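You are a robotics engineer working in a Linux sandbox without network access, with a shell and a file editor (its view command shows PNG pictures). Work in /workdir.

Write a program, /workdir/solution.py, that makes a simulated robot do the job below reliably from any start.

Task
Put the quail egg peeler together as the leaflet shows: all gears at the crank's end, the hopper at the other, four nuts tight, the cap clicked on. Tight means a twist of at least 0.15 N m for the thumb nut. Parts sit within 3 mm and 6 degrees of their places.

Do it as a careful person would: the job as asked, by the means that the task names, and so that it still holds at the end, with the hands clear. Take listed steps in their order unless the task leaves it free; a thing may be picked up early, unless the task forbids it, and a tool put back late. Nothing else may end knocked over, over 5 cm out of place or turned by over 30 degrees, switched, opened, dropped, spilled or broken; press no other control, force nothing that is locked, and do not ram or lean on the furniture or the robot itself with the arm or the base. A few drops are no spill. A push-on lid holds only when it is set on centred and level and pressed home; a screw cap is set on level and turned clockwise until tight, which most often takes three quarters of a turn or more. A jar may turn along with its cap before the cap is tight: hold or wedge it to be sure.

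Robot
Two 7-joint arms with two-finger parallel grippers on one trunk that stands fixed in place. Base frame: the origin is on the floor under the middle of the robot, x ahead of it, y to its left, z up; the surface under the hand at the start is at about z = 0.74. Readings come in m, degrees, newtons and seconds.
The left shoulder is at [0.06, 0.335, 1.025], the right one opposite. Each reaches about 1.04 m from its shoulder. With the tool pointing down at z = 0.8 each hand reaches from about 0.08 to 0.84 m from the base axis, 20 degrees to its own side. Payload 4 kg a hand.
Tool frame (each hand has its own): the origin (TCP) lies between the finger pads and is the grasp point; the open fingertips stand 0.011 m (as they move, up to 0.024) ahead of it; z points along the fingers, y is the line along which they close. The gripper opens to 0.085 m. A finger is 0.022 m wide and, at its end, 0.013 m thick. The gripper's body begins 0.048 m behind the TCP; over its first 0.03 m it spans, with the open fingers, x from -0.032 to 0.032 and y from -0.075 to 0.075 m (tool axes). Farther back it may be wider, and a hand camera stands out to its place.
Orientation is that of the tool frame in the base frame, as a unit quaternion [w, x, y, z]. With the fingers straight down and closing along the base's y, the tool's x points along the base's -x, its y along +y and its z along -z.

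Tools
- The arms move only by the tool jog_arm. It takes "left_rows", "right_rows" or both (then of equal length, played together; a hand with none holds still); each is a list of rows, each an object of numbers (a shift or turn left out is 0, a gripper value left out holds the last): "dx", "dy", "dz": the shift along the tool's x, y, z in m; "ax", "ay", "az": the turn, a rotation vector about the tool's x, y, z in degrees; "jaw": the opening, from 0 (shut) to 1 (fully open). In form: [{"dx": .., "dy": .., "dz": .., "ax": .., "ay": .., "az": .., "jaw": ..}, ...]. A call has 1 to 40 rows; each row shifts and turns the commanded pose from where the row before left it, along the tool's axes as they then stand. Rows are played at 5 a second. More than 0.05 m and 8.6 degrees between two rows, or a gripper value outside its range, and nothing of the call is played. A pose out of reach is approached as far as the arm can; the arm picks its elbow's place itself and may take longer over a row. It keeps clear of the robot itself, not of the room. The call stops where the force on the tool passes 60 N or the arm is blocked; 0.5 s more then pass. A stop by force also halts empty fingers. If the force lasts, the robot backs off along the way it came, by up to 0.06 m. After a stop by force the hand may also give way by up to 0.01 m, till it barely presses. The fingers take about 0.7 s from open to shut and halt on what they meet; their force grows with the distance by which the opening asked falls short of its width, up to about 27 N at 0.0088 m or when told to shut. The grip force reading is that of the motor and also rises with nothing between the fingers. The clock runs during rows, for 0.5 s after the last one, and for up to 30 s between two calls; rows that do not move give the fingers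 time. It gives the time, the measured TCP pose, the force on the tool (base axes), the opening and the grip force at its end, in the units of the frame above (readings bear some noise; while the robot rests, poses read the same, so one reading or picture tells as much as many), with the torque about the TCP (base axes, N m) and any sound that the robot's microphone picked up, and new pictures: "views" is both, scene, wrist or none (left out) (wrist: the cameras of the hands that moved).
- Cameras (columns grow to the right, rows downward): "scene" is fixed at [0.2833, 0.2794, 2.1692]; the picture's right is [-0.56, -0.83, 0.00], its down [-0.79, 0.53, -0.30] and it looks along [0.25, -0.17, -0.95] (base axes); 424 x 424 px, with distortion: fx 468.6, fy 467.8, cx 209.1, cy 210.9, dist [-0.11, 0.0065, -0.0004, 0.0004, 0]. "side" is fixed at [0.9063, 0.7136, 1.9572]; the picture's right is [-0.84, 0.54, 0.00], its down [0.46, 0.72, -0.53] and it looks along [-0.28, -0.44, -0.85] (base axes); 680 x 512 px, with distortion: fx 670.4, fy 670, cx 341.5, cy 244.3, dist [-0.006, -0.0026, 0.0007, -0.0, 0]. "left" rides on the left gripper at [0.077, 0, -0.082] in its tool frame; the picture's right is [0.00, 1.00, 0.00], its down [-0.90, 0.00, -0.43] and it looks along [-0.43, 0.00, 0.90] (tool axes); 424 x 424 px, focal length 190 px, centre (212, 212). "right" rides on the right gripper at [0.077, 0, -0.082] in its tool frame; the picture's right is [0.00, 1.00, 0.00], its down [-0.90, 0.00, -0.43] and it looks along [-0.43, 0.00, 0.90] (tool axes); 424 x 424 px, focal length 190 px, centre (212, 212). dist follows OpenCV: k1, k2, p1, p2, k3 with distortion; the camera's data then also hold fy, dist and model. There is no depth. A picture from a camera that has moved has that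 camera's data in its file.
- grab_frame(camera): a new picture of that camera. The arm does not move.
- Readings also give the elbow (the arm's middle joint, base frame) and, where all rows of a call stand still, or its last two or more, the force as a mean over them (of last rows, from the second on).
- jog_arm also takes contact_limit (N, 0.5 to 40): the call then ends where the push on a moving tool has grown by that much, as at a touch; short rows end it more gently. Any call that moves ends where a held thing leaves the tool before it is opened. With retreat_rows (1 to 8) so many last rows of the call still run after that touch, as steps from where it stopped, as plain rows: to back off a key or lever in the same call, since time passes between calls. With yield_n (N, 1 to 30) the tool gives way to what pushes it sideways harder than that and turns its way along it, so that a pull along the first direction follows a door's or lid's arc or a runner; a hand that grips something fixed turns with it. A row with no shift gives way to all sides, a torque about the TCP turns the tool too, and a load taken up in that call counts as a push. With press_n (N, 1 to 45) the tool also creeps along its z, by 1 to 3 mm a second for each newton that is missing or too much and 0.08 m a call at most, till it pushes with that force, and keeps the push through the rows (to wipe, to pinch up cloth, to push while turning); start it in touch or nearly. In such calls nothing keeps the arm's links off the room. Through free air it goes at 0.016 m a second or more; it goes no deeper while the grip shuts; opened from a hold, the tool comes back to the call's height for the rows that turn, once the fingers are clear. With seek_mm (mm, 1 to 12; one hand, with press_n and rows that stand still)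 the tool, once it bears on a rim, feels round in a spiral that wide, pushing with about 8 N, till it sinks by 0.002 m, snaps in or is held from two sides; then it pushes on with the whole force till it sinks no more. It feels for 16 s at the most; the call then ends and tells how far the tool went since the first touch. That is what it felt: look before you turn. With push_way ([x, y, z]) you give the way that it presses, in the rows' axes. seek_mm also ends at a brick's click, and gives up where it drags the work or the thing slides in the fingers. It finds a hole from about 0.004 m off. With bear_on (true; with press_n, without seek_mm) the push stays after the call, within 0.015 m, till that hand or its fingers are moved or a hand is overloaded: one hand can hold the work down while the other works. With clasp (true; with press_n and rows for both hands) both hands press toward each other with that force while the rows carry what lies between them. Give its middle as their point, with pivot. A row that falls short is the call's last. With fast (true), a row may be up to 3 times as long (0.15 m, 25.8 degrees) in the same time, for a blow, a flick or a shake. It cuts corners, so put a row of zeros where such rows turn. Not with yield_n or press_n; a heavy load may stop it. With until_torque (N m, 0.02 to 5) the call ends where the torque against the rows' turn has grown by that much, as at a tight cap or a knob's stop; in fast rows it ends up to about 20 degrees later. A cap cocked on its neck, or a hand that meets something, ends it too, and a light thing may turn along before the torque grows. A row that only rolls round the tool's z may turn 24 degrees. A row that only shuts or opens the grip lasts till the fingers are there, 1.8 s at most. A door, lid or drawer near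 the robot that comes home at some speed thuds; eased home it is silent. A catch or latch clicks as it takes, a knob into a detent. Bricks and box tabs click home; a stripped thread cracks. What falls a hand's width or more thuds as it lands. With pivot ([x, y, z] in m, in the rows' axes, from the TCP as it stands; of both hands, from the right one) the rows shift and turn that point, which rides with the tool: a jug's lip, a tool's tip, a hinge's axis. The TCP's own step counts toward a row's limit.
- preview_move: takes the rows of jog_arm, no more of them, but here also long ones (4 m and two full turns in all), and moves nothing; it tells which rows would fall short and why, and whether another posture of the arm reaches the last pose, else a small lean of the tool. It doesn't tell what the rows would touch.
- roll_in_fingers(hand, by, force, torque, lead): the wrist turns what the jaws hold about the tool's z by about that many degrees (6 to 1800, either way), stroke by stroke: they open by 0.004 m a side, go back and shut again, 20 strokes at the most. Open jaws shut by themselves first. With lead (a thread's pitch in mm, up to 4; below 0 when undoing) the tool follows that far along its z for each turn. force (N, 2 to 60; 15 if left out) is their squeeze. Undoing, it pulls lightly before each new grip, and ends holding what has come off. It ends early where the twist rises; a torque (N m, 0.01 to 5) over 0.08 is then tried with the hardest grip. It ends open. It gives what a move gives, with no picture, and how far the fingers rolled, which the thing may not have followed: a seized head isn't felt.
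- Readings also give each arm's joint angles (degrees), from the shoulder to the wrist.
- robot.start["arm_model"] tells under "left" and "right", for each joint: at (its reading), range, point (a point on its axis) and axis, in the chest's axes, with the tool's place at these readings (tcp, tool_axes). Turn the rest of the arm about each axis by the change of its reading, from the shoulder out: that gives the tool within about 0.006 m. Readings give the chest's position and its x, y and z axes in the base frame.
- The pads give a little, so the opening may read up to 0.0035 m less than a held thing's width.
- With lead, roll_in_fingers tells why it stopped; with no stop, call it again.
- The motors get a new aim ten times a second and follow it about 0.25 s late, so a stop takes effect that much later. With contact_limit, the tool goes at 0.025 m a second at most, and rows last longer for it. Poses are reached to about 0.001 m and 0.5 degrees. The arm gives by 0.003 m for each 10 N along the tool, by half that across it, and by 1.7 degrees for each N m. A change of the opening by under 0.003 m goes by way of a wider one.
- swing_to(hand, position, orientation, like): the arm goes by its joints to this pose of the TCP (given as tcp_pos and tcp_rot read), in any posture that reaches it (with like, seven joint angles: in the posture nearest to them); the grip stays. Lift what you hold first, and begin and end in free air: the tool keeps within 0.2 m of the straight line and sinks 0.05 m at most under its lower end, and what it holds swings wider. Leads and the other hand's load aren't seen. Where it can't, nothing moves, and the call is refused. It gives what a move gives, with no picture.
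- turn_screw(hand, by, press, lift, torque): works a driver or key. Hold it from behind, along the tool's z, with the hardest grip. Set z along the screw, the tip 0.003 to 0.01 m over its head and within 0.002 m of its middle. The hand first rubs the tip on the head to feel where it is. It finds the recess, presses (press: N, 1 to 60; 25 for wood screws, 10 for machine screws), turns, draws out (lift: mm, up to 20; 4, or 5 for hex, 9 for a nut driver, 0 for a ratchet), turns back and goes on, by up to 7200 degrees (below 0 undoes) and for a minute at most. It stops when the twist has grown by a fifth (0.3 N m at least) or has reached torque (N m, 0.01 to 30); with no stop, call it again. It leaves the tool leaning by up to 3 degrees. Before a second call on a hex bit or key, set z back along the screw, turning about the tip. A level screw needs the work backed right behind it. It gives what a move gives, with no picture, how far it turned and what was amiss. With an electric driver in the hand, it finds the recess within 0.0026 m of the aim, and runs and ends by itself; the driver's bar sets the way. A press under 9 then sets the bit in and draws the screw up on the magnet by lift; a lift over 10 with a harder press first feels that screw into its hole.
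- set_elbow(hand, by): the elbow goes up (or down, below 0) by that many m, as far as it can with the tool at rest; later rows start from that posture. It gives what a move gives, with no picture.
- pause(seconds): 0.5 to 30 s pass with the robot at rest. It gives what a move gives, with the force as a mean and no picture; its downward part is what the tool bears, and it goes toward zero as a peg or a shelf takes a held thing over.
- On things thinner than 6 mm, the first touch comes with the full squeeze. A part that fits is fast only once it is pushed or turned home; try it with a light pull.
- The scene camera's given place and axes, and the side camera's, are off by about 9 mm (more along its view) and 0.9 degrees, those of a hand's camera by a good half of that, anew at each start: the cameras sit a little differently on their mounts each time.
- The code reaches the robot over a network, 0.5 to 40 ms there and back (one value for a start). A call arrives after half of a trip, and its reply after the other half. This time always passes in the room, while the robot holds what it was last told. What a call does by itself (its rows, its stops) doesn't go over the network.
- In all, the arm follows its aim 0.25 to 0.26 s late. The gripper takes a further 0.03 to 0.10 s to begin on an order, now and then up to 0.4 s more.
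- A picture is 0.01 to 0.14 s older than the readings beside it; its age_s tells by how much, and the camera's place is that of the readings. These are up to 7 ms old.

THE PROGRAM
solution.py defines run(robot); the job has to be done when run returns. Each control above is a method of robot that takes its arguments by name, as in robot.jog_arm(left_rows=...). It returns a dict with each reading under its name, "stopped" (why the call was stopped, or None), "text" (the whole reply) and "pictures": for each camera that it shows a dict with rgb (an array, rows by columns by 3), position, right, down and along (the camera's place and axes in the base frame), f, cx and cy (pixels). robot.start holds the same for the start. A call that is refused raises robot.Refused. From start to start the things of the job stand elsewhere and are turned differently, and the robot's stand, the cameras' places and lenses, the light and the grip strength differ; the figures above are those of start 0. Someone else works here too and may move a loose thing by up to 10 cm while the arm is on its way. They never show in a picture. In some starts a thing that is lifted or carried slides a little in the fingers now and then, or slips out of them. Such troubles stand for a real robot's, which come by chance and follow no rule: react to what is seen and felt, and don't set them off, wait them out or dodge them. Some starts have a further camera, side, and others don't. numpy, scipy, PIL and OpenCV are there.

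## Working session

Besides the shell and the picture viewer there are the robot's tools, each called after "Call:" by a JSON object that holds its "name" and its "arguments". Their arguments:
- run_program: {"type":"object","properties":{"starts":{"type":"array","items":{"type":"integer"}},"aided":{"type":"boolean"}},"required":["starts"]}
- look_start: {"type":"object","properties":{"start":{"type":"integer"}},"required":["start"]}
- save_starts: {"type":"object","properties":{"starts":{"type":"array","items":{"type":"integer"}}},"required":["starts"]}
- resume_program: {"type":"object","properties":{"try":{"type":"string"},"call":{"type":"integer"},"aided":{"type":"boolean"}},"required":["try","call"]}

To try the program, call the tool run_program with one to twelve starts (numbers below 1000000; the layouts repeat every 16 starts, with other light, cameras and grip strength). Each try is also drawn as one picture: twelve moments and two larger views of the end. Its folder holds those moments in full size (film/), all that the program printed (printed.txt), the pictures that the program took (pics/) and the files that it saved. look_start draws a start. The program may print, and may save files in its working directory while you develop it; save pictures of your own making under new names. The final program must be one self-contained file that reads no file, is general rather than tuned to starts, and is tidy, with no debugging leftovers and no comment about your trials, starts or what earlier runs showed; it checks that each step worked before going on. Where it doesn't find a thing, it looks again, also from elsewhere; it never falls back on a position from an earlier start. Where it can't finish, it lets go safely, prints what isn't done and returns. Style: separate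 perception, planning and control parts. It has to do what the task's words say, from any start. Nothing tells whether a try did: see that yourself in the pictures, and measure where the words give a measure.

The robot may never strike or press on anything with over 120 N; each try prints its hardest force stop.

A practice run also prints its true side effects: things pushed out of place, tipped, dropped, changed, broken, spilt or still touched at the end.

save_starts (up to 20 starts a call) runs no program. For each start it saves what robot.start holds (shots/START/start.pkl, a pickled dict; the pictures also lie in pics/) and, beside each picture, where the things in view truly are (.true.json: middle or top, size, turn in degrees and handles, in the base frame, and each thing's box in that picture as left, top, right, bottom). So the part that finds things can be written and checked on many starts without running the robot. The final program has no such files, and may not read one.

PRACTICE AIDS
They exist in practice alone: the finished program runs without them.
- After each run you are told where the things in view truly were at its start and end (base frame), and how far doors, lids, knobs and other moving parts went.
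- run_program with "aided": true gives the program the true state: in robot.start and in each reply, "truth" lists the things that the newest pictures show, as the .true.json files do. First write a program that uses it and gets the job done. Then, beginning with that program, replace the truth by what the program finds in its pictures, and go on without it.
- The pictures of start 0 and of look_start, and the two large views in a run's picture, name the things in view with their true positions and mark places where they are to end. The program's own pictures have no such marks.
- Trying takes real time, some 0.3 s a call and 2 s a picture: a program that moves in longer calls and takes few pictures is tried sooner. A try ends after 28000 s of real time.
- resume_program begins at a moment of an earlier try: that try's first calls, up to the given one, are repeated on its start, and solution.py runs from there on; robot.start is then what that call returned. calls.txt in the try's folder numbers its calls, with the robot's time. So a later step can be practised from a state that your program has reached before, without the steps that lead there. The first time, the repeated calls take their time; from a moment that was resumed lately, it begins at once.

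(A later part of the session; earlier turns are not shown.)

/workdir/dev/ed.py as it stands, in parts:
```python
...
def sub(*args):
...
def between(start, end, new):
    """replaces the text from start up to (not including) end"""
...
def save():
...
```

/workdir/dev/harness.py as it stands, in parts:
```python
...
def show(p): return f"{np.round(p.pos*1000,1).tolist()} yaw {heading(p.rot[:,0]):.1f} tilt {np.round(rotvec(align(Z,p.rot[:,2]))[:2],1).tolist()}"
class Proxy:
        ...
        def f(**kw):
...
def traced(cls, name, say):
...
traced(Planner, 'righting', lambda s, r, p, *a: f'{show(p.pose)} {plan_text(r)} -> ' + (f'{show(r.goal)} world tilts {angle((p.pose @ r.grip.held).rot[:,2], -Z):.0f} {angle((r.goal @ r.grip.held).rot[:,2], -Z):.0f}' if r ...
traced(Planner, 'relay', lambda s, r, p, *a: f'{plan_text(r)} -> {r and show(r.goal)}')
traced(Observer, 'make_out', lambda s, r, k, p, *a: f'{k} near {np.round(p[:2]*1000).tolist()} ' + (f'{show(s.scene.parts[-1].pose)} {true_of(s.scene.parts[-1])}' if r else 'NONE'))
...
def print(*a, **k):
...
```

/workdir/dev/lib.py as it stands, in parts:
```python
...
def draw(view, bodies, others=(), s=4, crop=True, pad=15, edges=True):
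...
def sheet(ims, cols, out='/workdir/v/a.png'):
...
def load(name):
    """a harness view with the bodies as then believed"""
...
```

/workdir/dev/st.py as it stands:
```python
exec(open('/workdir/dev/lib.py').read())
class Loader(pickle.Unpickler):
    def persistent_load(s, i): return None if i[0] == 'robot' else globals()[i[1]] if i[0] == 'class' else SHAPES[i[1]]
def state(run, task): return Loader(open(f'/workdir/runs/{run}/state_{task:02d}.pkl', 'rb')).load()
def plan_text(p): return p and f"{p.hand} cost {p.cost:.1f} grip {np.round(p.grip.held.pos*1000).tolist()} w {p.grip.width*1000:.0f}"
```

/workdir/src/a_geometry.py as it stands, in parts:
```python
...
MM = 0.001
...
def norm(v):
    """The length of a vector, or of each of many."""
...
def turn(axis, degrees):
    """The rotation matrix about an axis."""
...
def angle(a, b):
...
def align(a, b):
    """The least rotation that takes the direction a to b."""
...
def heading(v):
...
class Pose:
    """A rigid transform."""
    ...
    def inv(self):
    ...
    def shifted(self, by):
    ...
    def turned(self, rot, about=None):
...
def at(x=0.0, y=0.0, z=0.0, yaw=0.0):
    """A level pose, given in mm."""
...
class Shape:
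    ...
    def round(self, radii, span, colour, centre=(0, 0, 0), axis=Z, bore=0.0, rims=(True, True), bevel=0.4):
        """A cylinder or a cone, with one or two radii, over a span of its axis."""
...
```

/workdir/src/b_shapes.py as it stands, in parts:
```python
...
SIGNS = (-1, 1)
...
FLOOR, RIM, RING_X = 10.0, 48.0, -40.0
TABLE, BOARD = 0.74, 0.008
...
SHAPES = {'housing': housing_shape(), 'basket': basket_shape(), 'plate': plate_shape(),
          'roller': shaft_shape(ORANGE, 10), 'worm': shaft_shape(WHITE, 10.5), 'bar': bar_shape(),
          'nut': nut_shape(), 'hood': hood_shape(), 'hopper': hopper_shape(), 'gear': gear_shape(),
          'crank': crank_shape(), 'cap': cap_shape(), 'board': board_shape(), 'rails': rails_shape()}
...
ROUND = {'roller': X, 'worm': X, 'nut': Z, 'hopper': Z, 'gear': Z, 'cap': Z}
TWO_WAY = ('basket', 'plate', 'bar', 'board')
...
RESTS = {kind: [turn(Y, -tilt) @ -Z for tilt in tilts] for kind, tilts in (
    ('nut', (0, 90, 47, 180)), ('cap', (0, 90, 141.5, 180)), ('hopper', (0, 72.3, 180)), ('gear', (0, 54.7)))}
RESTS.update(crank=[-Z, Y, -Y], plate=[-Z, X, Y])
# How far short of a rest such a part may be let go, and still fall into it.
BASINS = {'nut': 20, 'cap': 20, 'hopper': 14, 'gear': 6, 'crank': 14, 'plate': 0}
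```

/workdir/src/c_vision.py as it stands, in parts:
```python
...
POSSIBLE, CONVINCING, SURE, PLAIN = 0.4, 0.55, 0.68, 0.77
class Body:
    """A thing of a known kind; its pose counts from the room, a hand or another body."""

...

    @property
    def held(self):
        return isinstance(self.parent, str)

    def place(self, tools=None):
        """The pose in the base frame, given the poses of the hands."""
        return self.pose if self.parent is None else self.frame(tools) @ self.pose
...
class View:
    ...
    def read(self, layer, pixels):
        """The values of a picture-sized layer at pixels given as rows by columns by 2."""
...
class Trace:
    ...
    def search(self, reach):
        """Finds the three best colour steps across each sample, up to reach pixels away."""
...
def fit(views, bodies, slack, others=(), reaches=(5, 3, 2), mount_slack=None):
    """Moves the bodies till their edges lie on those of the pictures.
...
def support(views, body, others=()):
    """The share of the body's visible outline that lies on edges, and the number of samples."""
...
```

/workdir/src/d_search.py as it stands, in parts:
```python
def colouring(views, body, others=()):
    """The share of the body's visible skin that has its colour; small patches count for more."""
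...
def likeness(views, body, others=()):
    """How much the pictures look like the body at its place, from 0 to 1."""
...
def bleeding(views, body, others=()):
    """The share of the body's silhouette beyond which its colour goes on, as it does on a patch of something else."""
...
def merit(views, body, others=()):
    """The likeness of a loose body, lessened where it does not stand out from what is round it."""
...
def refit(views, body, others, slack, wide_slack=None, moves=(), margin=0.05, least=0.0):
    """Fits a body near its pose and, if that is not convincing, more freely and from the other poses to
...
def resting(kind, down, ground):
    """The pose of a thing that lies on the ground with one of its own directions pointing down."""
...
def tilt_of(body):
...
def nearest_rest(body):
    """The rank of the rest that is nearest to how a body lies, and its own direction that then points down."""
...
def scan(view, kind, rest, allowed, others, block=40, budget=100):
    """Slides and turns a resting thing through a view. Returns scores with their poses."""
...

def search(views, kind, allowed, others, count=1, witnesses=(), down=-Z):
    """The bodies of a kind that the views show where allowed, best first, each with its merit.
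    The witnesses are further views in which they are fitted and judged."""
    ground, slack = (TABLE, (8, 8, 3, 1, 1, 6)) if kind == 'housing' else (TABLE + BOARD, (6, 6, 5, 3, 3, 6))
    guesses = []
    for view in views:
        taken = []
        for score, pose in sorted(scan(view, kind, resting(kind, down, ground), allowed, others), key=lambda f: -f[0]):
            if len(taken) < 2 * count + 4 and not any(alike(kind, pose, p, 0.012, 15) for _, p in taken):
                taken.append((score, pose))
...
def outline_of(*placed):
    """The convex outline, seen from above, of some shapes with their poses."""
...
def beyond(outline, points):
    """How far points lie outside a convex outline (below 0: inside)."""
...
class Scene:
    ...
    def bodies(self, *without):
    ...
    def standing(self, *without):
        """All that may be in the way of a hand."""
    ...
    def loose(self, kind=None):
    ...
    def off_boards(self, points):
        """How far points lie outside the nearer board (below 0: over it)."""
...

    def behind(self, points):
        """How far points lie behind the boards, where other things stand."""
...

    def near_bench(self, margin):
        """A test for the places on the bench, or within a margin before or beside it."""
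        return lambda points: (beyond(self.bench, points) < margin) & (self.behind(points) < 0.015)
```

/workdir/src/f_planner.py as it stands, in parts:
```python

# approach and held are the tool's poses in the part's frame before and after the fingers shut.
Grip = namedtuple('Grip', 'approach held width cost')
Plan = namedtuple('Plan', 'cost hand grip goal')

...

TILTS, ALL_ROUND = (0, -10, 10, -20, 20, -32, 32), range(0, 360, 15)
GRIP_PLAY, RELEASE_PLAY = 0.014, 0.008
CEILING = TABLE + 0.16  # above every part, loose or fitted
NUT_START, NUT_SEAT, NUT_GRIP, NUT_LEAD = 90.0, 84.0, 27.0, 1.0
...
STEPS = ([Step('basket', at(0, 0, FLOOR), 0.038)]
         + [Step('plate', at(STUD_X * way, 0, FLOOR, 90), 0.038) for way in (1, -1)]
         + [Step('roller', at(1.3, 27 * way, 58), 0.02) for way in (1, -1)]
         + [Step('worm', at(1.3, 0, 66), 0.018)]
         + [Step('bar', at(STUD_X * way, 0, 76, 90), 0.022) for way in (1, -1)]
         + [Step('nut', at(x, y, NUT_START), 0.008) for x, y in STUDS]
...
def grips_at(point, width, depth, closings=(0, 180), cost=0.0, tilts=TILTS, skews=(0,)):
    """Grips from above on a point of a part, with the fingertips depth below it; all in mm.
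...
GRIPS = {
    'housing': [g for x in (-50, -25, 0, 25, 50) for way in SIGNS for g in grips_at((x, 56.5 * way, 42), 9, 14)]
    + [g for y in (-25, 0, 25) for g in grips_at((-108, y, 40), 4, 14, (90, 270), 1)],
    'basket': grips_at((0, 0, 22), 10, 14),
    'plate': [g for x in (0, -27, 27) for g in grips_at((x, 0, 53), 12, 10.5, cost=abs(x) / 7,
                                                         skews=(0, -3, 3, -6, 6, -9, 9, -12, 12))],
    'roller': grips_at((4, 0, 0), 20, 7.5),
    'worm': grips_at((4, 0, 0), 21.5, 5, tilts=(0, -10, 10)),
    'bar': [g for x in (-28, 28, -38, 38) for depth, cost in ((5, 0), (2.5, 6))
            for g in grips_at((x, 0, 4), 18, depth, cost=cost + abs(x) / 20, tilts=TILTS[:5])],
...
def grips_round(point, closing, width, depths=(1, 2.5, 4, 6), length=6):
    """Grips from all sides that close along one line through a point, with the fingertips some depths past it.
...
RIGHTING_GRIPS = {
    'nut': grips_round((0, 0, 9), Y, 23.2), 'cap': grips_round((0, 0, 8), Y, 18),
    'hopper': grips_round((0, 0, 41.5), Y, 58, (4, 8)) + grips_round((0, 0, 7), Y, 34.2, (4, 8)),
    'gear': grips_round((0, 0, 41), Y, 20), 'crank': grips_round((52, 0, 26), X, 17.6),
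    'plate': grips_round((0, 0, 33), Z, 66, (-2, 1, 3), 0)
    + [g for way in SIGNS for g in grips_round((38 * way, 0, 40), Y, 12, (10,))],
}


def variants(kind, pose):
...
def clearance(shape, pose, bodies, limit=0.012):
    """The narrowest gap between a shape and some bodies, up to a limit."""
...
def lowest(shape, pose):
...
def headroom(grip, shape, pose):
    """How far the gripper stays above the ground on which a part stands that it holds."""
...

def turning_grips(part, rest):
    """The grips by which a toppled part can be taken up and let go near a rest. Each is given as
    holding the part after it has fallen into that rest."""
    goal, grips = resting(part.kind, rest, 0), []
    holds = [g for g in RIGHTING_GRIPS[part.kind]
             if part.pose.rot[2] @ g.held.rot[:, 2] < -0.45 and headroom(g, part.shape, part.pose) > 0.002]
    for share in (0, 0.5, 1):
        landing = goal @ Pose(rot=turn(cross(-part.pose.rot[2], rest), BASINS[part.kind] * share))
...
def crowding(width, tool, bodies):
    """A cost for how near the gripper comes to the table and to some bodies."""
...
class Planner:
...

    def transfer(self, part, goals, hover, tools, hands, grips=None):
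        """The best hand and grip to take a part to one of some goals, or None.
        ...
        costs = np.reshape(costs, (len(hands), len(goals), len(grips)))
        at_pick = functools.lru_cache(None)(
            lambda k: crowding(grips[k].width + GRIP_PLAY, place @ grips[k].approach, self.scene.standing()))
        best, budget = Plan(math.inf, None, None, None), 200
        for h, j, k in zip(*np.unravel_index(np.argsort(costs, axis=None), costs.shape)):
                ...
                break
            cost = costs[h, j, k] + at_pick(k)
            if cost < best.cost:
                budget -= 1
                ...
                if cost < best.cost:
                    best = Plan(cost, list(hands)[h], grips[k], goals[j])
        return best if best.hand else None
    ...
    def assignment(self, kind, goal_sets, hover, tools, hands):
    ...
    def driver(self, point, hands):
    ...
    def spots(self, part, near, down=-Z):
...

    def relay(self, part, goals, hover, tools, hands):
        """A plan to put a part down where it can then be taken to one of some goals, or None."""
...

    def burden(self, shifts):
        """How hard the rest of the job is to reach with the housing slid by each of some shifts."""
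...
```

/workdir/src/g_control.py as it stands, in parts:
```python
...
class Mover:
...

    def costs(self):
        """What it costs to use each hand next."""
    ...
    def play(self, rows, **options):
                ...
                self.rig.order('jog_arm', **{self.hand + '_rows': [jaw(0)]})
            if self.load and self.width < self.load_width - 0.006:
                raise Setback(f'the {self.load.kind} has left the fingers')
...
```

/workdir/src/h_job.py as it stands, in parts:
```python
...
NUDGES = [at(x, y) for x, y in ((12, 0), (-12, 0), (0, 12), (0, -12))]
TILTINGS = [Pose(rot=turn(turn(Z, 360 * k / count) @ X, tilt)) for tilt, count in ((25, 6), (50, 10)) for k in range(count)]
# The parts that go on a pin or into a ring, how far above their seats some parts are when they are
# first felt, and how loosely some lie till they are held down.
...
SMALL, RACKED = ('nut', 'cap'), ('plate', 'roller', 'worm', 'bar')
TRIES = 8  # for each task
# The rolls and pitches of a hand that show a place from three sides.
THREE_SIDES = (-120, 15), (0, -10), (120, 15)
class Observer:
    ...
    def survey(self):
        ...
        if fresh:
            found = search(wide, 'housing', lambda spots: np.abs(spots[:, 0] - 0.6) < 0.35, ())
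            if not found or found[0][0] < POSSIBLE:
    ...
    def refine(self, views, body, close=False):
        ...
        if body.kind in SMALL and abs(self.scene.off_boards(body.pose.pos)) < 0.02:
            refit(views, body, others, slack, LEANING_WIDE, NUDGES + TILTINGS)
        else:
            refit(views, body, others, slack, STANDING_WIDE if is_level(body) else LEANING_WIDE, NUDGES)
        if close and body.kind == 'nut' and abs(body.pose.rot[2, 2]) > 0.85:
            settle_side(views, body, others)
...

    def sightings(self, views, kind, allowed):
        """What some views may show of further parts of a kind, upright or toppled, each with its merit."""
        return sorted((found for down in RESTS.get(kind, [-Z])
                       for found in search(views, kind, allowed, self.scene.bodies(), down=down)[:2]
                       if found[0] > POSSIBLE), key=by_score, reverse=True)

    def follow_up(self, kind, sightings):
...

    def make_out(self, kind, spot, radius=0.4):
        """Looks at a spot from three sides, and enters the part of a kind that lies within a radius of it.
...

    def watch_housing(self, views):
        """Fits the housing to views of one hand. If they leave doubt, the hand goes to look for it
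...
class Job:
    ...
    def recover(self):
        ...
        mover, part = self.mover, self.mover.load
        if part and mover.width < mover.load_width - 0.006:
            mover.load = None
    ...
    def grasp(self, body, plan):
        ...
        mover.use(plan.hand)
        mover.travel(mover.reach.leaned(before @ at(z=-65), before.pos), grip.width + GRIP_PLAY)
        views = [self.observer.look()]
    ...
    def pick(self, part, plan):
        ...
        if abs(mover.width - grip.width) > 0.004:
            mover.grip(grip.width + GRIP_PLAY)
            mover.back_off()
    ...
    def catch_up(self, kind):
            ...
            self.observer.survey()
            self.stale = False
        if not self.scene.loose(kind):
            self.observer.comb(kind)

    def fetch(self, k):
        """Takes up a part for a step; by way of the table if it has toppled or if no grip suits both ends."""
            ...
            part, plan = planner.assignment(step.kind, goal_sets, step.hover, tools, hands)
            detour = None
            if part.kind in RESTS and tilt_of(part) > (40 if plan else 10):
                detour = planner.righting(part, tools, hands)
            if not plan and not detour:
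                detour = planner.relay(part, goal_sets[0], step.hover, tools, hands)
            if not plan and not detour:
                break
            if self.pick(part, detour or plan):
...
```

View /workdir/v/a.png

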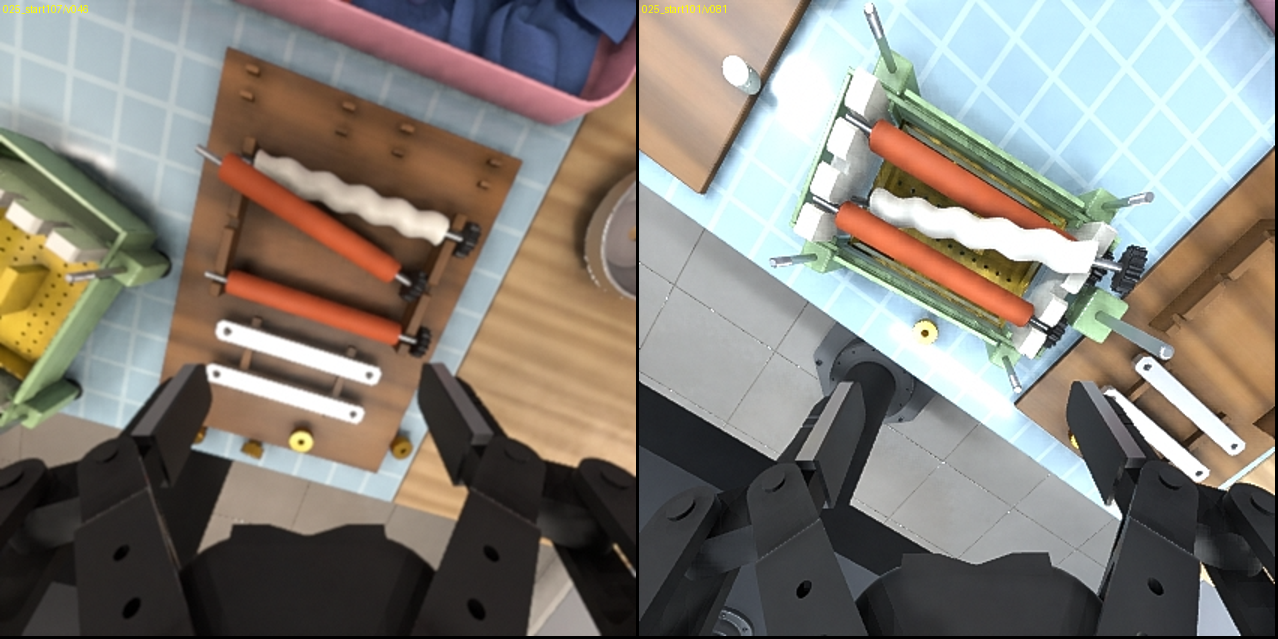

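```bash
cd /workdir; cat dev/ed.py; cat > /tmp/e1.py <<'EOF'
exec(open('/workdir/dev/ed.py').read())
sub("RESTS.update(crank=[-Z, Y, -Y], plate=[-Z, X, Y])",
    "RESTS.update(crank=[-Z, Y, -Y], plate=[-Z, X, Y], hood=[-Z, Y, -Y, X, -X, turn(Y, 10) @ Z])")
sub("'crank': 14, 'plate': 0}", "'crank': 14, 'plate': 0, 'hood': 10}")
sub('''def search(views, kind, allowed, others, count=1, witnesses=(), down=-Z):
    """The bodies of a kind that the views show where allowed, best first, each with its merit.
    The witnesses are further views in which they are fitted and judged."""
    ground, slack = (TABLE, (8, 8, 3, 1, 1, 6)) if kind == 'housing' else (TABLE + BOARD, (6, 6, 5, 3, 3, 6))
    guesses = []
    for view in views:
        taken = []
        for score, pose in sorted(scan(view, kind, resting(kind, down, ground), allowed, others), key=lambda f: -f[0]):
''','''def search(views, kind, allowed, others, count=1, witnesses=(), down=-Z, height=BOARD):
    """The bodies of a kind that the views show where allowed, about a height over the table: best first,
    each with its merit. The witnesses are further views in which they are fitted and judged."""
    slack = (8, 8, 3, 1, 1, 6) if kind == 'housing' else (6, 6, 5, 3, 3, 6) if height <= BOARD else (8, 8, 10, 8, 8, 8)
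    guesses, rest = [], resting(kind, down, TABLE + height)
    for view in views:
        taken = []
        for score, pose in sorted(scan(view, kind, rest, allowed, others), key=by_score, reverse=True):
''')
sub("lambda spots: np.abs(spots[:, 0] - 0.6) < 0.35, ())", "lambda spots: np.abs(spots[:, 0] - 0.6) < 0.35, (), height=0)")
save()
EOF
python /tmp/e1.py
cat > dev/t41.py <<'EOF'
exec(open('/workdir/dev/st.py').read())
# t41 run first_view kind heights(mm) [radius]
run,first,kind=sys.argv[1],int(sys.argv[2]),sys.argv[3]
V=[load(f'{run}/v{first+k:03d}') for k in range(3)]; B=V[0][1]; views=[v for v,_ in V]
for v in views: v.mounts=views[0].mounts
T=[t for v in views for t in v.truth if kind in t['name'].split()[-1]]; print([(t['centre'],t['yaw'],t['tilt']) for t in T[:4]])
H=outline_of((B[0].shape,B[0].pose)); best=[]
for h in eval(sys.argv[4]):
  for down in RESTS.get(kind,[-Z]):
    t0=time.time(); r=search(views,kind,(lambda p: beyond(H,p)<.01) if h>8 else (lambda p:p[...,0]<.85),B,down=down,height=h*MM)
    print(h,np.round(down,2),[(round(q,2),np.round(b.pose(b.shape.middle)*1000).tolist(),round(tilt_of(b))) for q,b in r[:2]],f'{time.time()-t0:.0f}s',flush=True); best+=r[:1]
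q,b=max(best,key=by_score); sheet([draw(v,[b],B,s=450) for v in views],3)
EOF
export OMP_NUM_THREADS=1; (python dev/t41.py 025_start101 80 worm "(8,33,58,83)" > /tmp/o1 &  python dev/t41.py 025_start100 106 hood "(8,)" > /tmp/o2; wait); cat /tmp/o1 /tmp/o2
```

```text
import glob as _g
_S = {f: open(f).read() for f in _g.glob('/workdir/src/*.py') + ['/workdir/dev/harness.py']}
def sub(*args):
    a, b = args[-2:]
    hits = [f for f in _S for _ in range(_S[f].count(a))]
    if len(hits) > 1: hits = [f for f in hits if 'harness' not in f]
    assert len(hits) == 1, (a[:200], hits); _S[hits[0]] = _S[hits[0]].replace(a, b)
def between(start, end, new):
    """replaces the text from start up to (not including) end"""
    hits = [f for f in _S for _ in range(_S[f].count(start))]; assert len(hits) == 1, (start, hits)
    s = _S[hits[0]]; i = s.index(start); j = s.index(end, i + 1) if end else len(s); _S[hits[0]] = s[:i] + new + s[j:]
def save():
    for f, s in _S.items(): open(f, 'w').write(s)
    print('saved')
saved
[([0.568, 0.062, 0.807], -66.0, 100), ([0.568, 0.062, 0.807], -66.0, 100), ([0.568, 0.062, 0.807], -66.0, 100)]
8 [-0. -0. -1.] [(np.float64(0.43), [855.0, 97.0, 765.0], 1), (np.float64(0.35), [832.0, 228.0, 760.0], 3)] 8s
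33 [-0. -0. -1.] [(np.float64(0.28), [614.0, 24.0, 784.0], 5), (np.float64(0.24), [602.0, 202.0, 789.0], 0)] 4s
58 [-0. -0. -1.] [(np.float64(0.57), [579.0, 45.0, 808.0], 5), (np.float64(0.36), [559.0, 174.0, 811.0], 1)] 6s
83 [-0. -0. -1.] [(np.float64(0.54), [563.0, 57.0, 833.0], 1), (np.float64(0.36), [574.0, 192.0, 838.0], 1)] 6s
[([0.779, 0.126, 0.77], -85.0, 170), ([0.779, 0.126, 0.77], -85.0, 170), ([0.779, 0.126, 0.77], -85.0, 170)]
8 [-0. -0. -1.] [(np.float64(0.39), [780.0, 125.0, 785.0], 8), (np.float64(0.33), [838.0, 123.0, 779.0], 2)] 9s
8 [0. 1. 0.] [(np.float64(0.32), [800.0, 131.0, 806.0], 86), (np.float64(0.29), [697.0, 149.0, 808.0], 88)] 8s
8 [-0. -1. -0.] [(np.float64(0.32), [764.0, 130.0, 803.0], 96), (np.float64(0.31), [446.0, 174.0, 800.0], 94)] 8s
8 [1. 0. 0.] [(np.float64(0.32), [747.0, 109.0, 819.0], 88), (np.float64(0.28), [681.0, 98.0, 822.0], 90)] 8s
8 [-1. -0. -0.] [(np.float64(0.33), [723.0, 26.0, 825.0], 87), (np.float64(0.31), [368.0, 172.0, 815.0], 90)] 8s
8 [0.17 0.   0.98] [(np.float64(0.55), [780.0, 127.0, 770.0], 170), (np.float64(0.3), [723.0, 110.0, 783.0], 165)] 7s
```

```bash
cd /workdir; cat > /tmp/e2.py <<'EOF'
exec(open('/workdir/dev/ed.py').read())
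# shafts and hood grips
sub("""    'roller': grips_at((4, 0, 0), 20, 7.5),
    'worm': grips_at((4, 0, 0), 21.5, 5, tilts=(0, -10, 10)),
""", """    'roller': [g for x in ALONG_SHAFT for depth, cost in ((7.5, 0), (3.5, 6))
               for g in grips_at((x, 0, 0), 20, depth, cost=cost + abs(x - 4) / 3)],
    'worm': [g for x in ALONG_SHAFT for g in grips_at((x, 0, 0), 21.5, 5, cost=abs(x - 4) / 3, tilts=TILTS[:3])],
""")
sub("TILTS, ALL_ROUND = (0, -10, 10, -20, 20, -32, 32), range(0, 360, 15)",
    "TILTS, ALL_ROUND, ALONG_SHAFT = (0, -10, 10, -20, 20, -32, 32), range(0, 360, 15), (4, 32, -26, 56, -52)")
sub("""grips_round((38 * way, 0, 40), Y, 12, (10,))],
""", """grips_round((38 * way, 0, 40), Y, 12, (10,))],
    'hood': [g for closing in (X, Y) for g in grips_round((RING_X, 0, 63), closing, 46, (2.5, 6))]
    + [g for x in SIGNS for y in SIGNS for g in grips_round((50 * x, 54.4 * y, 16), Y, 3.3, (10,))],
""")
between("    def relay(self, part", "    def burden(", '''    def relay(self, part, near, tools, hands, way_on):
        """A plan to put a part down as it lies, such that there is then a way on for it, or None."""
        rank, down = nearest_rest(part)
        grips = (RIGHTING_GRIPS if rank else GRIPS)[part.kind]
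        for k, stops in enumerate(itertools.islice(self.spots(part, near, down), 0, 40, 2)):
            stops = stops[7 * k % len(stops):][:3] if rank else stops
            plan = self.transfer(part, stops, 0.02, tools, hands, grips)
            if plan:
                before, part.pose = part.pose, plan.goal
                onward, part.pose = way_on(part, dict.fromkeys(self.reach, 0)), before
                if onward:
                    return plan
        return None

    def righting(self, part, tools, hands):
        """A plan to turn a toppled part so far that it falls into a rest nearer to upright, or None."""
        rank, down = nearest_rest(part)
        start, yaws = part.pose, (0, 180) if part.kind in TWO_WAY else (0,)
        if ROUND.get(part.kind) is Z:
            yaws = range(0, 180, 30) if tilt_of(part) > 170 else [heading(down)]
        for rest, yaw in itertools.product(RESTS[part.kind][:max(rank, 1)], yaws):
            part.pose = start @ at(yaw=yaw)
            grips = turning_grips(part, rest)
            spots = itertools.islice(self.spots(part, part.pose.pos, rest), 0, 60 * bool(grips), 4)
            plans = list(filter(None, (self.transfer(part, stops, 0.02, tools, hands, grips) for stops in spots)))
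            if plans:
                cost, hand, grip, goal = min(plans, key=by_score)
                return Plan(cost, hand, grip._replace(held=grip.approach), goal @ grip.held @ grip.approach.inv())
        part.pose = start
        return None

    def detour(self, part, goals, hover, tools, hands):
        """A plan that brings a part a step nearer to being taken to one of some goals, or None."""
        def way_on(part, hands):
            if nearest_rest(part)[0]:
                return self.righting(part, tools, hands)
            return self.transfer(part, goals, hover, tools, hands)

        leans = part.kind in RESTS and tilt_of(part) > 10
        return (leans and self.righting(part, tools, hands)) or self.relay(
            part, (part.pose.pos + goals[0].pos) / 2, tools, hands, way_on)

''')
sub('''            detour = None
            if part.kind in RESTS and tilt_of(part) > (40 if plan else 10):
                detour = planner.righting(part, tools, hands)
            if not plan and not detour:
                detour = planner.relay(part, goal_sets[0], step.hover, tools, hands)
            if not plan and not detour:
''','''            direct = plan and tilt_of(part) < 40
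            detour = None if direct else planner.detour(part, goal_sets[0], step.hover, tools, hands)
            if not plan and not detour:
''')
sub("traced(Planner, 'relay', lambda s, r, p, *a:", "traced(Planner, 'relay', lambda s, r, p, *a:")
save()
EOF
python /tmp/e2.py
cat > dev/t42.py <<'EOF'
exec(open('/workdir/dev/st.py').read())
def settle(sc, part, goal):
    part.pose=goal; rank,d=nearest_rest(part)
    part.pose=part.pose.turned(align(part.pose.rot@d,-Z),part.pose(part.shape.middle)); part.pose=part.pose.shifted(Z*(TABLE+BOARD*(sc.off_boards(part.pose(part.shape.middle))<0)-lowest(part.shape,part.pose)))
def solve(J, k, label=''):
    pl,sc,step=J.planner,J.scene,STEPS[k]; txt=label; t0=time.time()
    for _ in range(6):
        gs=[J.goals(s) for s in STEPS[k:] if s.kind==step.kind]; tools,hands=J.rig.tools(),J.mover.costs()
        part,plan=pl.assignment(step.kind,gs,step.hover,tools,hands)
        txt+=f' | {np.round(part.pose(part.shape.middle)*1000).tolist()} rest {nearest_rest(part)[0]}'
        if plan and tilt_of(part)<40: txt+=' DIRECT '+plan_text(plan); break
        d=pl.detour(part,gs[0],step.hover,tools,hands)
        if not d: txt+=' FAIL'; break
        txt+=f' {plan_text(d)} tilts {angle((part.pose@d.grip.held).rot[:,2],-Z):.0f} {angle((d.goal@d.grip.held).rot[:,2],-Z):.0f}'; settle(sc,part,d.goal)
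    print(txt,f'{time.time()-t0:.0f}s',flush=True)
if __name__=='__main__':
  if sys.argv[1]=='a':
    solve(state('025_start99',4),2); solve(state('025_start104',4),2); solve(state('025_start107',6),4)
  else:
    for run,c,yaw in (('025_start100',(0.779,0.126),-85),('025_start100',(0.7,0.3),20),('025_start100',(0.62,0.36),100)):
      for down in RESTS['hood'][:0:-1]:
        J=state(run,22); part=J.scene.loose('hood')[0]; p=Pose(rot=turn(Z,yaw))@resting('hood',down,TABLE); part.pose=p.shifted((np.array([*c,0])-p(part.shape.middle))*[1,1,0]); settle(J.scene,part,part.pose)
        J.scene.parts=[b for b in J.scene.parts if b is part or b.parent or clearance(part.shape,part.pose,[b])>0]
        solve(J,12)
EOF
export OMP_NUM_THREADS=1; (timeout 500 python dev/t42.py a > /tmp/o1 2>&1 &  timeout 500 python dev/t42.py b > /tmp/o2 2>&1; wait); cat /tmp/o1 /tmp/o2
```

```text
saved
 | [662.0, -23.0, 751.0] rest 2 left cost 13.3 grip [4.0, -14.0, 33.0] w 66 tilts 7 3 | [510.0, 450.0, 754.0] rest 2 left cost 25.5 grip [-3.0, -18.0, 33.0] w 66 tilts 33 57 | [690.0, 120.0, 792.0] rest 1 right cost 7.6 grip [-49.0, 0.0, 49.0] w 12 tilts 39 51 | [690.0, 120.0, 773.0] rest 0 DIRECT left cost 2.6 grip [0.0, 0.0, 67.0] w 12 35s
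 | [716.0, 14.0, 751.0] rest 2 right cost 17.4 grip [-4.0, 15.0, 33.0] w 66 tilts 23 63 | [570.0, 420.0, 800.0] rest 1 left cost 10.6 grip [-48.0, 0.0, 50.0] w 12 tilts 45 45 | [600.0, 450.0, 781.0] rest 0 DIRECT left cost 2.3 grip [0.0, 0.0, 67.0] w 12 13s
 | [687.0, -125.0, 774.0] rest 0 left cost 44.7 grip [-66.0, 0.0, 23.0] w 20 tilts 25 32 | [660.0, 240.0, 754.0] rest 0 DIRECT left cost 7.5 grip [1.0, 0.0, 18.0] w 20 1s
 | [779.0, 126.0, 771.0] rest 5 right cost 9.9 grip [-61.0, -54.0, 7.0] w 3 tilts 41 39 | [630.0, 390.0, 822.0] rest 3 left cost 16.8 grip [-66.0, 54.0, 18.0] w 3 tilts 33 47 | [636.0, 390.0, 782.0] rest 0 DIRECT left cost 2.6 grip [-40.0, 0.0, 76.0] w 46 8s
 | [779.0, 126.0, 814.0] rest 4 left cost 13.7 grip [66.0, -54.0, 18.0] w 3 tilts 33 47 | [696.0, 390.0, 782.0] rest 0 DIRECT left cost 3.1 grip [-40.0, 0.0, 76.0] w 46 3s
 | [779.0, 126.0, 814.0] rest 3 left cost 2.8 grip [-64.0, -54.0, 14.0] w 3 tilts 9 9 | [600.0, 360.0, 822.0] rest 3 left cost 13.2 grip [-50.0, 0.0, 76.0] w 46 tilts 39 46 | [633.0, 390.0, 782.0] rest 0 DIRECT left cost 2.6 grip [-40.0, 0.0, 76.0] w 46 14s
 | [779.0, 126.0, 796.0] rest 2 left cost 13.3 grip [-40.0, 11.0, 76.0] w 46 tilts 27 58 | [690.0, 387.0, 782.0] rest 0 DIRECT left cost 2.6 grip [-40.0, 0.0, 76.0] w 46 4s
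 | [779.0, 126.0, 796.0] rest 1 left cost 26.3 grip [-60.0, -54.0, 6.0] w 3 tilts 90 90 | [660.0, 360.0, 804.0] rest 1 left cost 11.1 grip [-40.0, -9.0, 77.0] w 46 tilts 45 40 | [660.0, 393.0, 782.0] rest 0 DIRECT left cost 2.6 grip [-40.0, 0.0, 76.0] w 46 8s
 | [700.0, 300.0, 779.0] rest 5 left cost 10.4 grip [43.0, 54.0, 3.0] w 3 tilts 17 58 | [690.0, 390.0, 822.0] rest 3 left cost 11.6 grip [-50.0, 0.0, 76.0] w 46 tilts 39 46 | [690.0, 363.0, 782.0] rest 0 DIRECT left cost 3.7 grip [-40.0, 0.0, 76.0] w 46 8s
 | [700.0, 300.0, 822.0] rest 4 left cost 14.6 grip [64.0, -54.0, 19.0] w 3 tilts 27 53 | [696.0, 390.0, 782.0] rest 0 DIRECT left cost 3.1 grip [-40.0, 0.0, 76.0] w 46 3s
 | [700.0, 300.0, 822.0] rest 3 left cost 3.1 grip [-64.0, 54.0, 17.0] w 3 tilts 3 3 | [630.0, 360.0, 822.0] rest 3 left cost 11.5 grip [-50.0, 0.0, 76.0] w 46 tilts 39 46 | [633.0, 390.0, 782.0] rest 0 DIRECT left cost 2.6 grip [-40.0, 0.0, 76.0] w 46 7s
 | [700.0, 300.0, 804.0] rest 2 left cost 13.0 grip [-40.0, 11.0, 76.0] w 46 tilts 27 58 | [690.0, 387.0, 782.0] rest 0 DIRECT left cost 2.6 grip [-40.0, 0.0, 76.0] w 46 2s
 | [700.0, 300.0, 804.0] rest 1 left cost 11.0 grip [-40.0, -9.0, 77.0] w 46 tilts 45 40 | [660.0, 393.0, 782.0] rest 0 DIRECT left cost 2.6 grip [-40.0, 0.0, 76.0] w 46 2s
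 | [620.0, 360.0, 779.0] rest 5 left cost 8.4 grip [-60.0, -54.0, 6.0] w 3 tilts 35 40 | [630.0, 360.0, 822.0] rest 3 left cost 11.5 grip [-50.0, 0.0, 76.0] w 46 tilts 39 46 | [633.0, 390.0, 782.0] rest 0 DIRECT left cost 2.6 grip [-40.0, 0.0, 76.0] w 46 6s
 | [620.0, 360.0, 822.0] rest 4 left cost 13.7 grip [-33.0, 0.0, 78.0] w 46 tilts 51 29 | [624.0, 390.0, 782.0] rest 0 DIRECT left cost 2.6 grip [-40.0, 0.0, 76.0] w 46 2s
 | [620.0, 360.0, 822.0] rest 3 left cost 11.4 grip [-50.0, 0.0, 76.0] w 46 tilts 39 46 | [633.0, 390.0, 782.0] rest 0 DIRECT left cost 2.6 grip [-40.0, 0.0, 76.0] w 46 2s
 | [620.0, 360.0, 804.0] rest 2 left cost 14.6 grip [-40.0, 14.0, 70.0] w 46 tilts 15 65 | [630.0, 396.0, 782.0] rest 0 DIRECT left cost 3.0 grip [-40.0, 0.0, 76.0] w 46 2s
 | [620.0, 360.0, 804.0] rest 1 left cost 11.0 grip [-40.0, -7.0, 78.0] w 46 tilts 51 34 | [660.0, 393.0, 782.0] rest 0 DIRECT left cost 2.6 grip [-40.0, 0.0, 76.0] w 46 2s
```

```bash
cd /workdir; cat > /tmp/e3.py <<'EOF'
exec(open('/workdir/dev/ed.py').read())
sub("""# approach and held are the tool's poses in the part's frame before and after the fingers shut.
Grip = namedtuple('Grip', 'approach held width cost')
""", """# How much wider than a part the fingers are as they come, as they come where there is little room, and as they leave.
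GRIP_PLAY, TIGHT_PLAY, RELEASE_PLAY = 0.014, 0.007, 0.008
# approach and held are the tool's poses in the part's frame before and after the fingers shut.
Grip = namedtuple('Grip', 'approach held width cost play', defaults=[GRIP_PLAY])
""")
sub("GRIP_PLAY, RELEASE_PLAY = 0.014, 0.008\n", "")
sub("""        at_pick = functools.lru_cache(None)(
            lambda k: crowding(grips[k].width + GRIP_PLAY, place @ grips[k].approach, self.scene.standing()))
""", """        at_pick = functools.lru_cache(None)(lambda k: self._room(place, grips[k]))
""")
sub("""            cost = costs[h, j, k] + at_pick(k)
""", """            cost, play = at_pick(k)
            cost += costs[h, j, k]
""")
sub("Plan(cost, list(hands)[h], grips[k], goals[j])", "Plan(cost, list(hands)[h], grips[k]._replace(play=play), goals[j])")
sub('''    def transfer(self, part''', '''    def _room(self, place, grip):
        """A cost for how little room a grip has, and the play with which the fingers can come."""
        for extra, play in ((0, GRIP_PLAY), (10, TIGHT_PLAY)):
            cost = extra + crowding(grip.width + play, place @ grip.approach, self.scene.standing())
            if cost < math.inf:
                break
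        return cost, play

    def transfer(self, part''')
sub("before.pos), grip.width + GRIP_PLAY)", "before.pos), grip.width + grip.play)")
sub("mover.grip(grip.width + GRIP_PLAY)", "mover.grip(grip.width + grip.play)")
sub('''def turning_grips(part, rest):''', '''def lying_grips(part):
    """The grips by which a toppled part can be taken up from where it lies."""
    return [g for g in RIGHTING_GRIPS[part.kind]
            if part.pose.rot[2] @ g.held.rot[:, 2] < -0.45 and headroom(g, part.shape, part.pose) > 0.002]


def turning_grips(part, rest):''')
sub('''    goal, grips = resting(part.kind, rest, 0), []
    holds = [g for g in RIGHTING_GRIPS[part.kind]
             if part.pose.rot[2] @ g.held.rot[:, 2] < -0.45 and headroom(g, part.shape, part.pose) > 0.002]
''', '''    goal, holds, grips = resting(part.kind, rest, 0), lying_grips(part), []
''')
sub('''        grips = (RIGHTING_GRIPS if rank else GRIPS)[part.kind]
        for k, stops in enumerate(itertools.islice(self.spots(part, near, down), 0, 40, 2)):
''', '''        grips = lying_grips(part) if rank else GRIPS[part.kind]
        for k, stops in enumerate(itertools.islice(self.spots(part, near, down), 0, 40 * bool(grips), 2)):
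''')
# the load check
sub('''    def costs(self):''', '''    @property
    def emptied(self):
        """Whether the fingers have closed on where their load was."""
        return bool(self.load) and self.width < max(self.load_width - 0.006, 0.001)

    def costs(self):''')
sub("if self.load and self.width < self.load_width - 0.006:", "if self.emptied:")
sub("if part and mover.width < mover.load_width - 0.006:", "if mover.emptied:")
# searching on top of things
sub('''    def behind(self, points):''', '''    def piles(self, height):
        """A test for the places where things reach up to a height over the table, so that a part may lie there."""
        outlines = [outline_of((b.shape, b.place())) for b in self.standing()
                    if b.place()(b.shape.points)[:, 2].max() > TABLE + height - 0.013]
        return lambda points: np.min([beyond(outline, points) for outline in outlines], axis=0) < 0.01

    def behind(self, points):''')
sub('''    def near_bench(self, margin):
        """A test for the places on the bench, or within a margin before or beside it."""
        return lambda points: (beyond(self.bench, points) < margin) & (self.behind(points) < 0.015)''',
'''    def near_bench(self, margin):
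        """A test for the places on the bench, within a margin before or beside it, or a third as far behind it."""
        return lambda points: (beyond(self.bench, points) < margin) & (self.behind(points) < margin / 3)''')
sub('''    def sightings(self, views, kind, allowed):
        """What some views may show of further parts of a kind, upright or toppled, each with its merit."""
        return sorted((found for down in RESTS.get(kind, [-Z])
                       for found in search(views, kind, allowed, self.scene.bodies(), down=down)[:2]
                       if found[0] > POSSIBLE), key=by_score, reverse=True)
''', '''    def sightings(self, views, kind, allowed, heights=(BOARD,)):
        """What some views may show of further parts of a kind, upright or toppled, each with its merit."""
        found = []
        for height, down in itertools.product(heights, RESTS.get(kind, [-Z])):
            borne = self.scene.piles(height) if height > BOARD else allowed
            found += search(views, kind, lambda points: allowed(points) & borne(points), self.scene.bodies(),
                            down=down, height=height)[:2]
        return sorted((f for f in found if f[0] > POSSIBLE), key=by_score, reverse=True)
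''')
between("    def make_out(self", "    def watch_housing(", '''    def make_out(self, kind, spot, radius=0.4, heights=(BOARD,)):
        """Looks at a spot from three sides, and enters the part of a kind that lies within a radius of it,
        at one of some heights over the table. Tells whether one does."""
        others, on_bench = self.scene.bodies(), self.scene.near_bench(0.15)
        for _ in range(2):
            target = np.array([*spot[:2], TABLE + np.mean(heights) - BOARD])
            views = self.inspect(self.planner.driver(target + Z * 0.15, self.mover.costs()), target,
                                 0.21 + SHAPES[kind].radius / 2, THREE_SIDES)
            reach = radius + SHAPES[kind].radius
            parts = [part for _, part in self.sightings(views, kind, lambda points: on_bench(points) & (
                norm((points - target)[..., :2]) < reach), heights)[:4]]
            for part in parts:
                self.refine(views, part, close=True)
            rating, part = max(((merit(views, p, others), p) for p in parts), key=by_score, default=(0, None))
            if rating < CONVINCING - 0.05:
                return False
            spot, radius = part.pose(part.shape.middle), 0.035
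            if norm((spot - target)[:2]) < 0.06:
                break
        if rating < 0.6 or sum(likeness([view], part, others) > POSSIBLE for view in views) < 2:
            return False
        self.scene.parts.append(part)
        return True

    def rummage(self, kind):
        """Looks for a part of a kind on top of the housing and of the rack. Tells whether one lies there."""
        return (self.make_out(kind, self.scene.housing.pose.pos, 0.15, PILES)
                or self.make_out(kind, self.scene.rails.pose.pos, 0.18, PILES[:1]))

    def comb(self, kind):
        """Looks all over the bench for a part of a kind."""
        middles = [b.pose.pos for b in [self.scene.housing] + self.scene.boards]
        if not (any(self.make_out(kind, middle + X * x) for x in (-0.12, 0.04) for middle in middles)
                or self.rummage(kind)):
            raise Setback(f'no {kind} is seen')

''')
sub("TRIES = 8  # for each task\n", "PILES = (0.033, 0.057, 0.081, 0.103, 0.126)  # heights over the table at which to look for a part on top of others\nTRIES = 8  # for each task\n")
sub('''            refit(views, body, others, slack, LEANING_WIDE, NUDGES + TILTINGS)
''', '''            refit(views, body, others, slack, LEANING_WIDE, NUDGES + TILTINGS)
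        elif close and lowest(body.shape, body.pose) > TABLE + 0.02:
            refit(views, body, others, slack, LEANING_WIDE, NUDGES + SLANTS + TURNS)
''')
sub("TILTINGS = [Pose(rot=turn(turn(Z, 360 * k / count) @ X, tilt)) for tilt, count in ((25, 6), (50, 10)) for k in range(count)]\n",
"""SLANTS, TILTINGS = ([Pose(rot=turn(turn(Z, 360 * k / count) @ X, tilt)) for tilt, count in rings for k in range(count)]
                    for rings in ([(14, 8)], [(25, 6), (50, 10)]))
TURNS = [at(yaw=10 * way) for way in SIGNS]
""")
sub('''            self.stale = False
        if not self.scene.loose(kind):
''','''            self.stale = False
        if lost and self.observer.lacks(kind):
            self.observer.rummage(kind)
        if not self.scene.loose(kind):
''')
save()
EOF
python /tmp/e3.py
cat > dev/t43.py <<'EOF'
exec(open('/workdir/dev/st.py').read())
# make_out on recorded views: run task first_view kind mode
def trial(run,task,first,kind,piles):
    J=state(run,task); V=[load(f'{run}/v{first+k:03d}') for k in range(3)]; B=V[0][1]; views=[v for v,_ in V]; sc=J.scene
    sc.housing=B[0]; sc.parts=[b for b in B[3:] if not b.held]
    calls=[]
    def inspect(hand,target,*a): calls.append(target); return views
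    J.observer.inspect=inspect; t0=time.time()
    _m=merit; globals()['merit']=lambda v,p,o: (lambda r:(calls and sys._getframe(2).f_code.co_name=='<genexpr>' and print('    ',round(r,2),show(p.pose)),r)[1])(_m(v,p,o))
    ok=J.observer.make_out(kind,sc.housing.pose.pos,*((0.15,PILES) if piles else ())); globals()['merit']=_m
    T=[t for v in views for t in v.truth if kind in t['name'].split()[-1]]; b=sc.parts[-1]
    print(run,kind,ok,len(calls),ok and (np.round(b.pose(b.shape.middle)*1000).tolist(),show(b.pose)),[(t['centre'],t['yaw'],t['tilt']) for t in T[:1]],f'{time.time()-t0:.0f}s',flush=True)
    if ok: print('      plan',plan_text(J.planner.assignment(kind,[J.goals(s) for s in STEPS if s.kind==kind][-1:],.02,J.rig.tools(),J.mover.costs())[1]))
for a in sys.argv[1:]:
    run,task,first,kind,p=a.split(':'); trial('025_start'+run,int(task),int(first),kind,int(p))
EOF
grep -A6 "test drop gear" runs/025_start100/log.txt | grep picture
export OMP_NUM_THREADS=1; (timeout 550 python dev/t43.py 101:7:80:worm:1 103:26:189:cap:1 101:26:380:cap:1  > /tmp/o1 2>&1 &  (timeout 550 python dev/t43.py 100:22:106:hood:0 101:22:278:hood:0 99:24:309:gear:0; python dev/t42.py a) > /tmp/o2 2>&1; wait); cat /tmp/o1 /tmp/o2
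```

```text
saved
   [543] picture v181 lag 1.3
   [545] picture v182 lag 1.2
     0.59 [576.08, 48.59, 804.26] yaw -61.80 tilt [0.0, 0.0]
     0.58 [565.31, 57.11, 825.97] yaw -60.75 tilt [0.0, 0.0]
025_start101 worm False 1 False [([0.568, 0.062, 0.807], -66.0, 100)] 31s
     0.9 [645.75, -175.21, 867.69] yaw 1.26 tilt [14.73, 13.91]
     0.68 [642.3, -172.0, 874.63] yaw -133.56 tilt [62.02, 65.22]
     0.68 [668.97, -96.21, 785.66] yaw -70.70 tilt [-29.75, 84.94]
     0.77 [676.13, -91.27, 774.09] yaw -2.44 tilt [-12.67, 9.69]
     0.9 [645.75, -175.21, 867.69] yaw 1.26 tilt [14.73, 13.91]
     0.68 [642.2, -172.08, 874.59] yaw -132.63 tilt [60.96, 66.22]
025_start103 cap True 2 ([648.0, -177.0, 876.0], '[645.75, -175.21, 867.69] yaw 1.26 tilt [14.73, 13.91]') [] 100s
      plan right cost 2.3 grip [-1.0, 3.0, 29.0] w 18
     0.69 [475.38, 166.87, 802.73] yaw 108.30 tilt [28.27, -85.45]
     0.61 [472.73, 163.1, 811.15] yaw -19.42 tilt [-53.37, -131.05]
     0.64 [558.61, 83.99, 876.84] yaw 102.58 tilt [140.3, 18.37]
     0.41 [469.58, 164.32, 795.19] yaw 0.75 tilt [-8.1, -9.77]
     0.69 [475.38, 166.87, 802.73] yaw 108.30 tilt [28.27, -85.45]
     0.61 [472.73, 163.1, 811.15] yaw -19.42 tilt [-53.37, -131.05]
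     0.41 [469.58, 164.32, 795.19] yaw 0.75 tilt [-8.1, -9.77]
     0.69 [467.45, 166.64, 809.68] yaw -178.96 tilt [110.03, 124.47]
025_start101 cap False 2 False [] 67s
     0.55 [779.86, 121.25, 804.17] yaw -85.28 tilt [-169.42, -14.0]
     0.55 [779.86, 121.25, 804.17] yaw -85.28 tilt [-169.42, -14.0]
025_start100 hood False 2 False [([0.779, 0.126, 0.77], -85.0, 170)] 83s
     0.48 [868.68, 171.14, 809.92] yaw -39.80 tilt [-108.81, -130.61]
     0.51 [823.61, 268.23, 812.16] yaw 93.04 tilt [149.08, -74.02]
     0.59 [881.52, 177.93, 805.39] yaw -44.26 tilt [-100.15, -127.7]
     0.51 [860.39, 102.44, 815.96] yaw -32.52 tilt [-91.39, -143.35]
     0.39 [725.17, 239.31, 834.83] yaw -60.56 tilt [-76.47, -47.46]
025_start101 hood False 2 False [([0.74, 0.23, 0.775], -16.0, 169)] 78s
     0.84 [769.77, 192.87, 748.34] yaw -85.25 tilt [54.6, 3.26]
     0.44 [614.0, 29.84, 749.4] yaw 0.06 tilt [0.0, 0.0]
     0.67 [771.0, 187.21, 740.41] yaw 0.07 tilt [40.63, 1.09]
     0.84 [769.77, 192.87, 748.34] yaw -85.25 tilt [54.6, 3.26]
     0.67 [771.0, 187.21, 740.41] yaw 0.07 tilt [40.63, 1.09]
     0.35 [780.1, 192.85, 740.0] yaw 0.16 tilt [0.0, 0.0]
025_start99 gear True 2 ([771.0, 173.0, 762.0], '[769.77, 192.87, 748.34] yaw -85.25 tilt [54.6, 3.26]') [([0.771, 0.174, 0.762], 70.0, 127)] 13s
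      plan right cost 9.7 grip [-4.0, -4.0, 58.0] w 20
 | [662.0, -23.0, 751.0] rest 2 left cost 13.3 grip [4.0, -14.0, 33.0] w 66 tilts 7 3 | [510.0, 450.0, 754.0] rest 2 left cost 25.5 grip [-3.0, -18.0, 33.0] w 66 tilts 33 57 | [690.0, 120.0, 792.0] rest 1 right cost 7.6 grip [-49.0, 0.0, 49.0] w 12 tilts 39 51 | [690.0, 120.0, 773.0] rest 0 DIRECT left cost 2.6 grip [0.0, 0.0, 67.0] w 12 45s
 | [716.0, 14.0, 751.0] rest 2 right cost 17.4 grip [-4.0, 15.0, 33.0] w 66 tilts 23 63 | [570.0, 420.0, 800.0] rest 1 left cost 10.6 grip [-48.0, 0.0, 50.0] w 12 tilts 45 45 | [600.0, 450.0, 781.0] rest 0 DIRECT left cost 2.3 grip [0.0, 0.0, 67.0] w 12 13s
 | [687.0, -125.0, 774.0] rest 0 DIRECT right cost 33.5 grip [53.0, 0.0, 18.0] w 20 1s
```

```bash
cd /workdir; cat > dev/t44.py <<'EOF'
exec(open('/workdir/dev/st.py').read())
ims=[]
for run,first,kind,c,yaw,down in (('025_start100',106,'hood',(.779,.126,.77),-85,RESTS['hood'][-1]),('025_start101',278,'hood',(.74,.23,.775),-16,RESTS['hood'][-1]),('025_start101',281,'hood',(.74,.23,.775),-16,RESTS['hood'][-1]),('025_start101',80,'worm',(.568,.062,.807),-66,turn(Y,15)@-Z)):
    V=[load(f'{run}/v{first+k:03d}') for k in range(3)]; B=V[0][1]; views=[v for v,_ in V]
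    p=resting(kind,down,0); p=Pose(rot=turn(Z,yaw-heading(p.rot[:,0])))@p; b=Body(kind,p.shifted(np.array(c)-p(SHAPES[kind].middle)))
    fit(views,[b],[LEANING_WIDE],B,reaches=(8,5,3,2))
    print(np.round(b.pose(b.shape.middle)*1000),show(b.pose),'like',round(likeness(views,b,B),2),'merit',round(merit(views,b,B),2),'support',np.round(support(views,b,B),2),'col',round(colouring(views,b,B),2),'bleed',round(bleeding(views,b,B),2),[round(likeness([v],b,B),2) for v in views])
    ims+=[draw(v,[b],B,s=330) for v in views]
sheet(ims,4)
EOF
OMP_NUM_THREADS=1 python dev/t44.py
```

```text
[780. 127. 770.] [780.0, 121.28, 803.79] yaw -85.24 tilt [-169.78, -9.3] like 0.55 merit 0.55 support [  0.79 405.  ] col 0.5 bleed 0.0 [np.float64(0.52), np.float64(0.4), np.float64(0.59)]
[741. 230. 776.] [745.92, 225.48, 809.03] yaw -16.32 tilt [-120.9, -117.22] like 0.57 merit 0.57 support [  0.82 303.8 ] col 0.5 bleed 0.0 [np.float64(0.49), np.float64(0.47), np.float64(0.56)]
[740. 230. 775.] [745.04, 225.31, 808.11] yaw -16.19 tilt [-125.35, -112.16] like 0.57 merit 0.57 support [  0.81 434.  ] col 0.5 bleed 0.0 [np.float64(0.56), np.float64(0.58), np.float64(0.45)]
[568.  62. 807.] [567.25, 64.34, 806.14] yaw -65.68 tilt [-14.78, -6.74] like 0.83 merit 0.83 support [  0.74 429.2 ] col 0.94 bleed 0.1 [np.float64(0.84), np.float64(0.85), np.float64(0.73)]
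```

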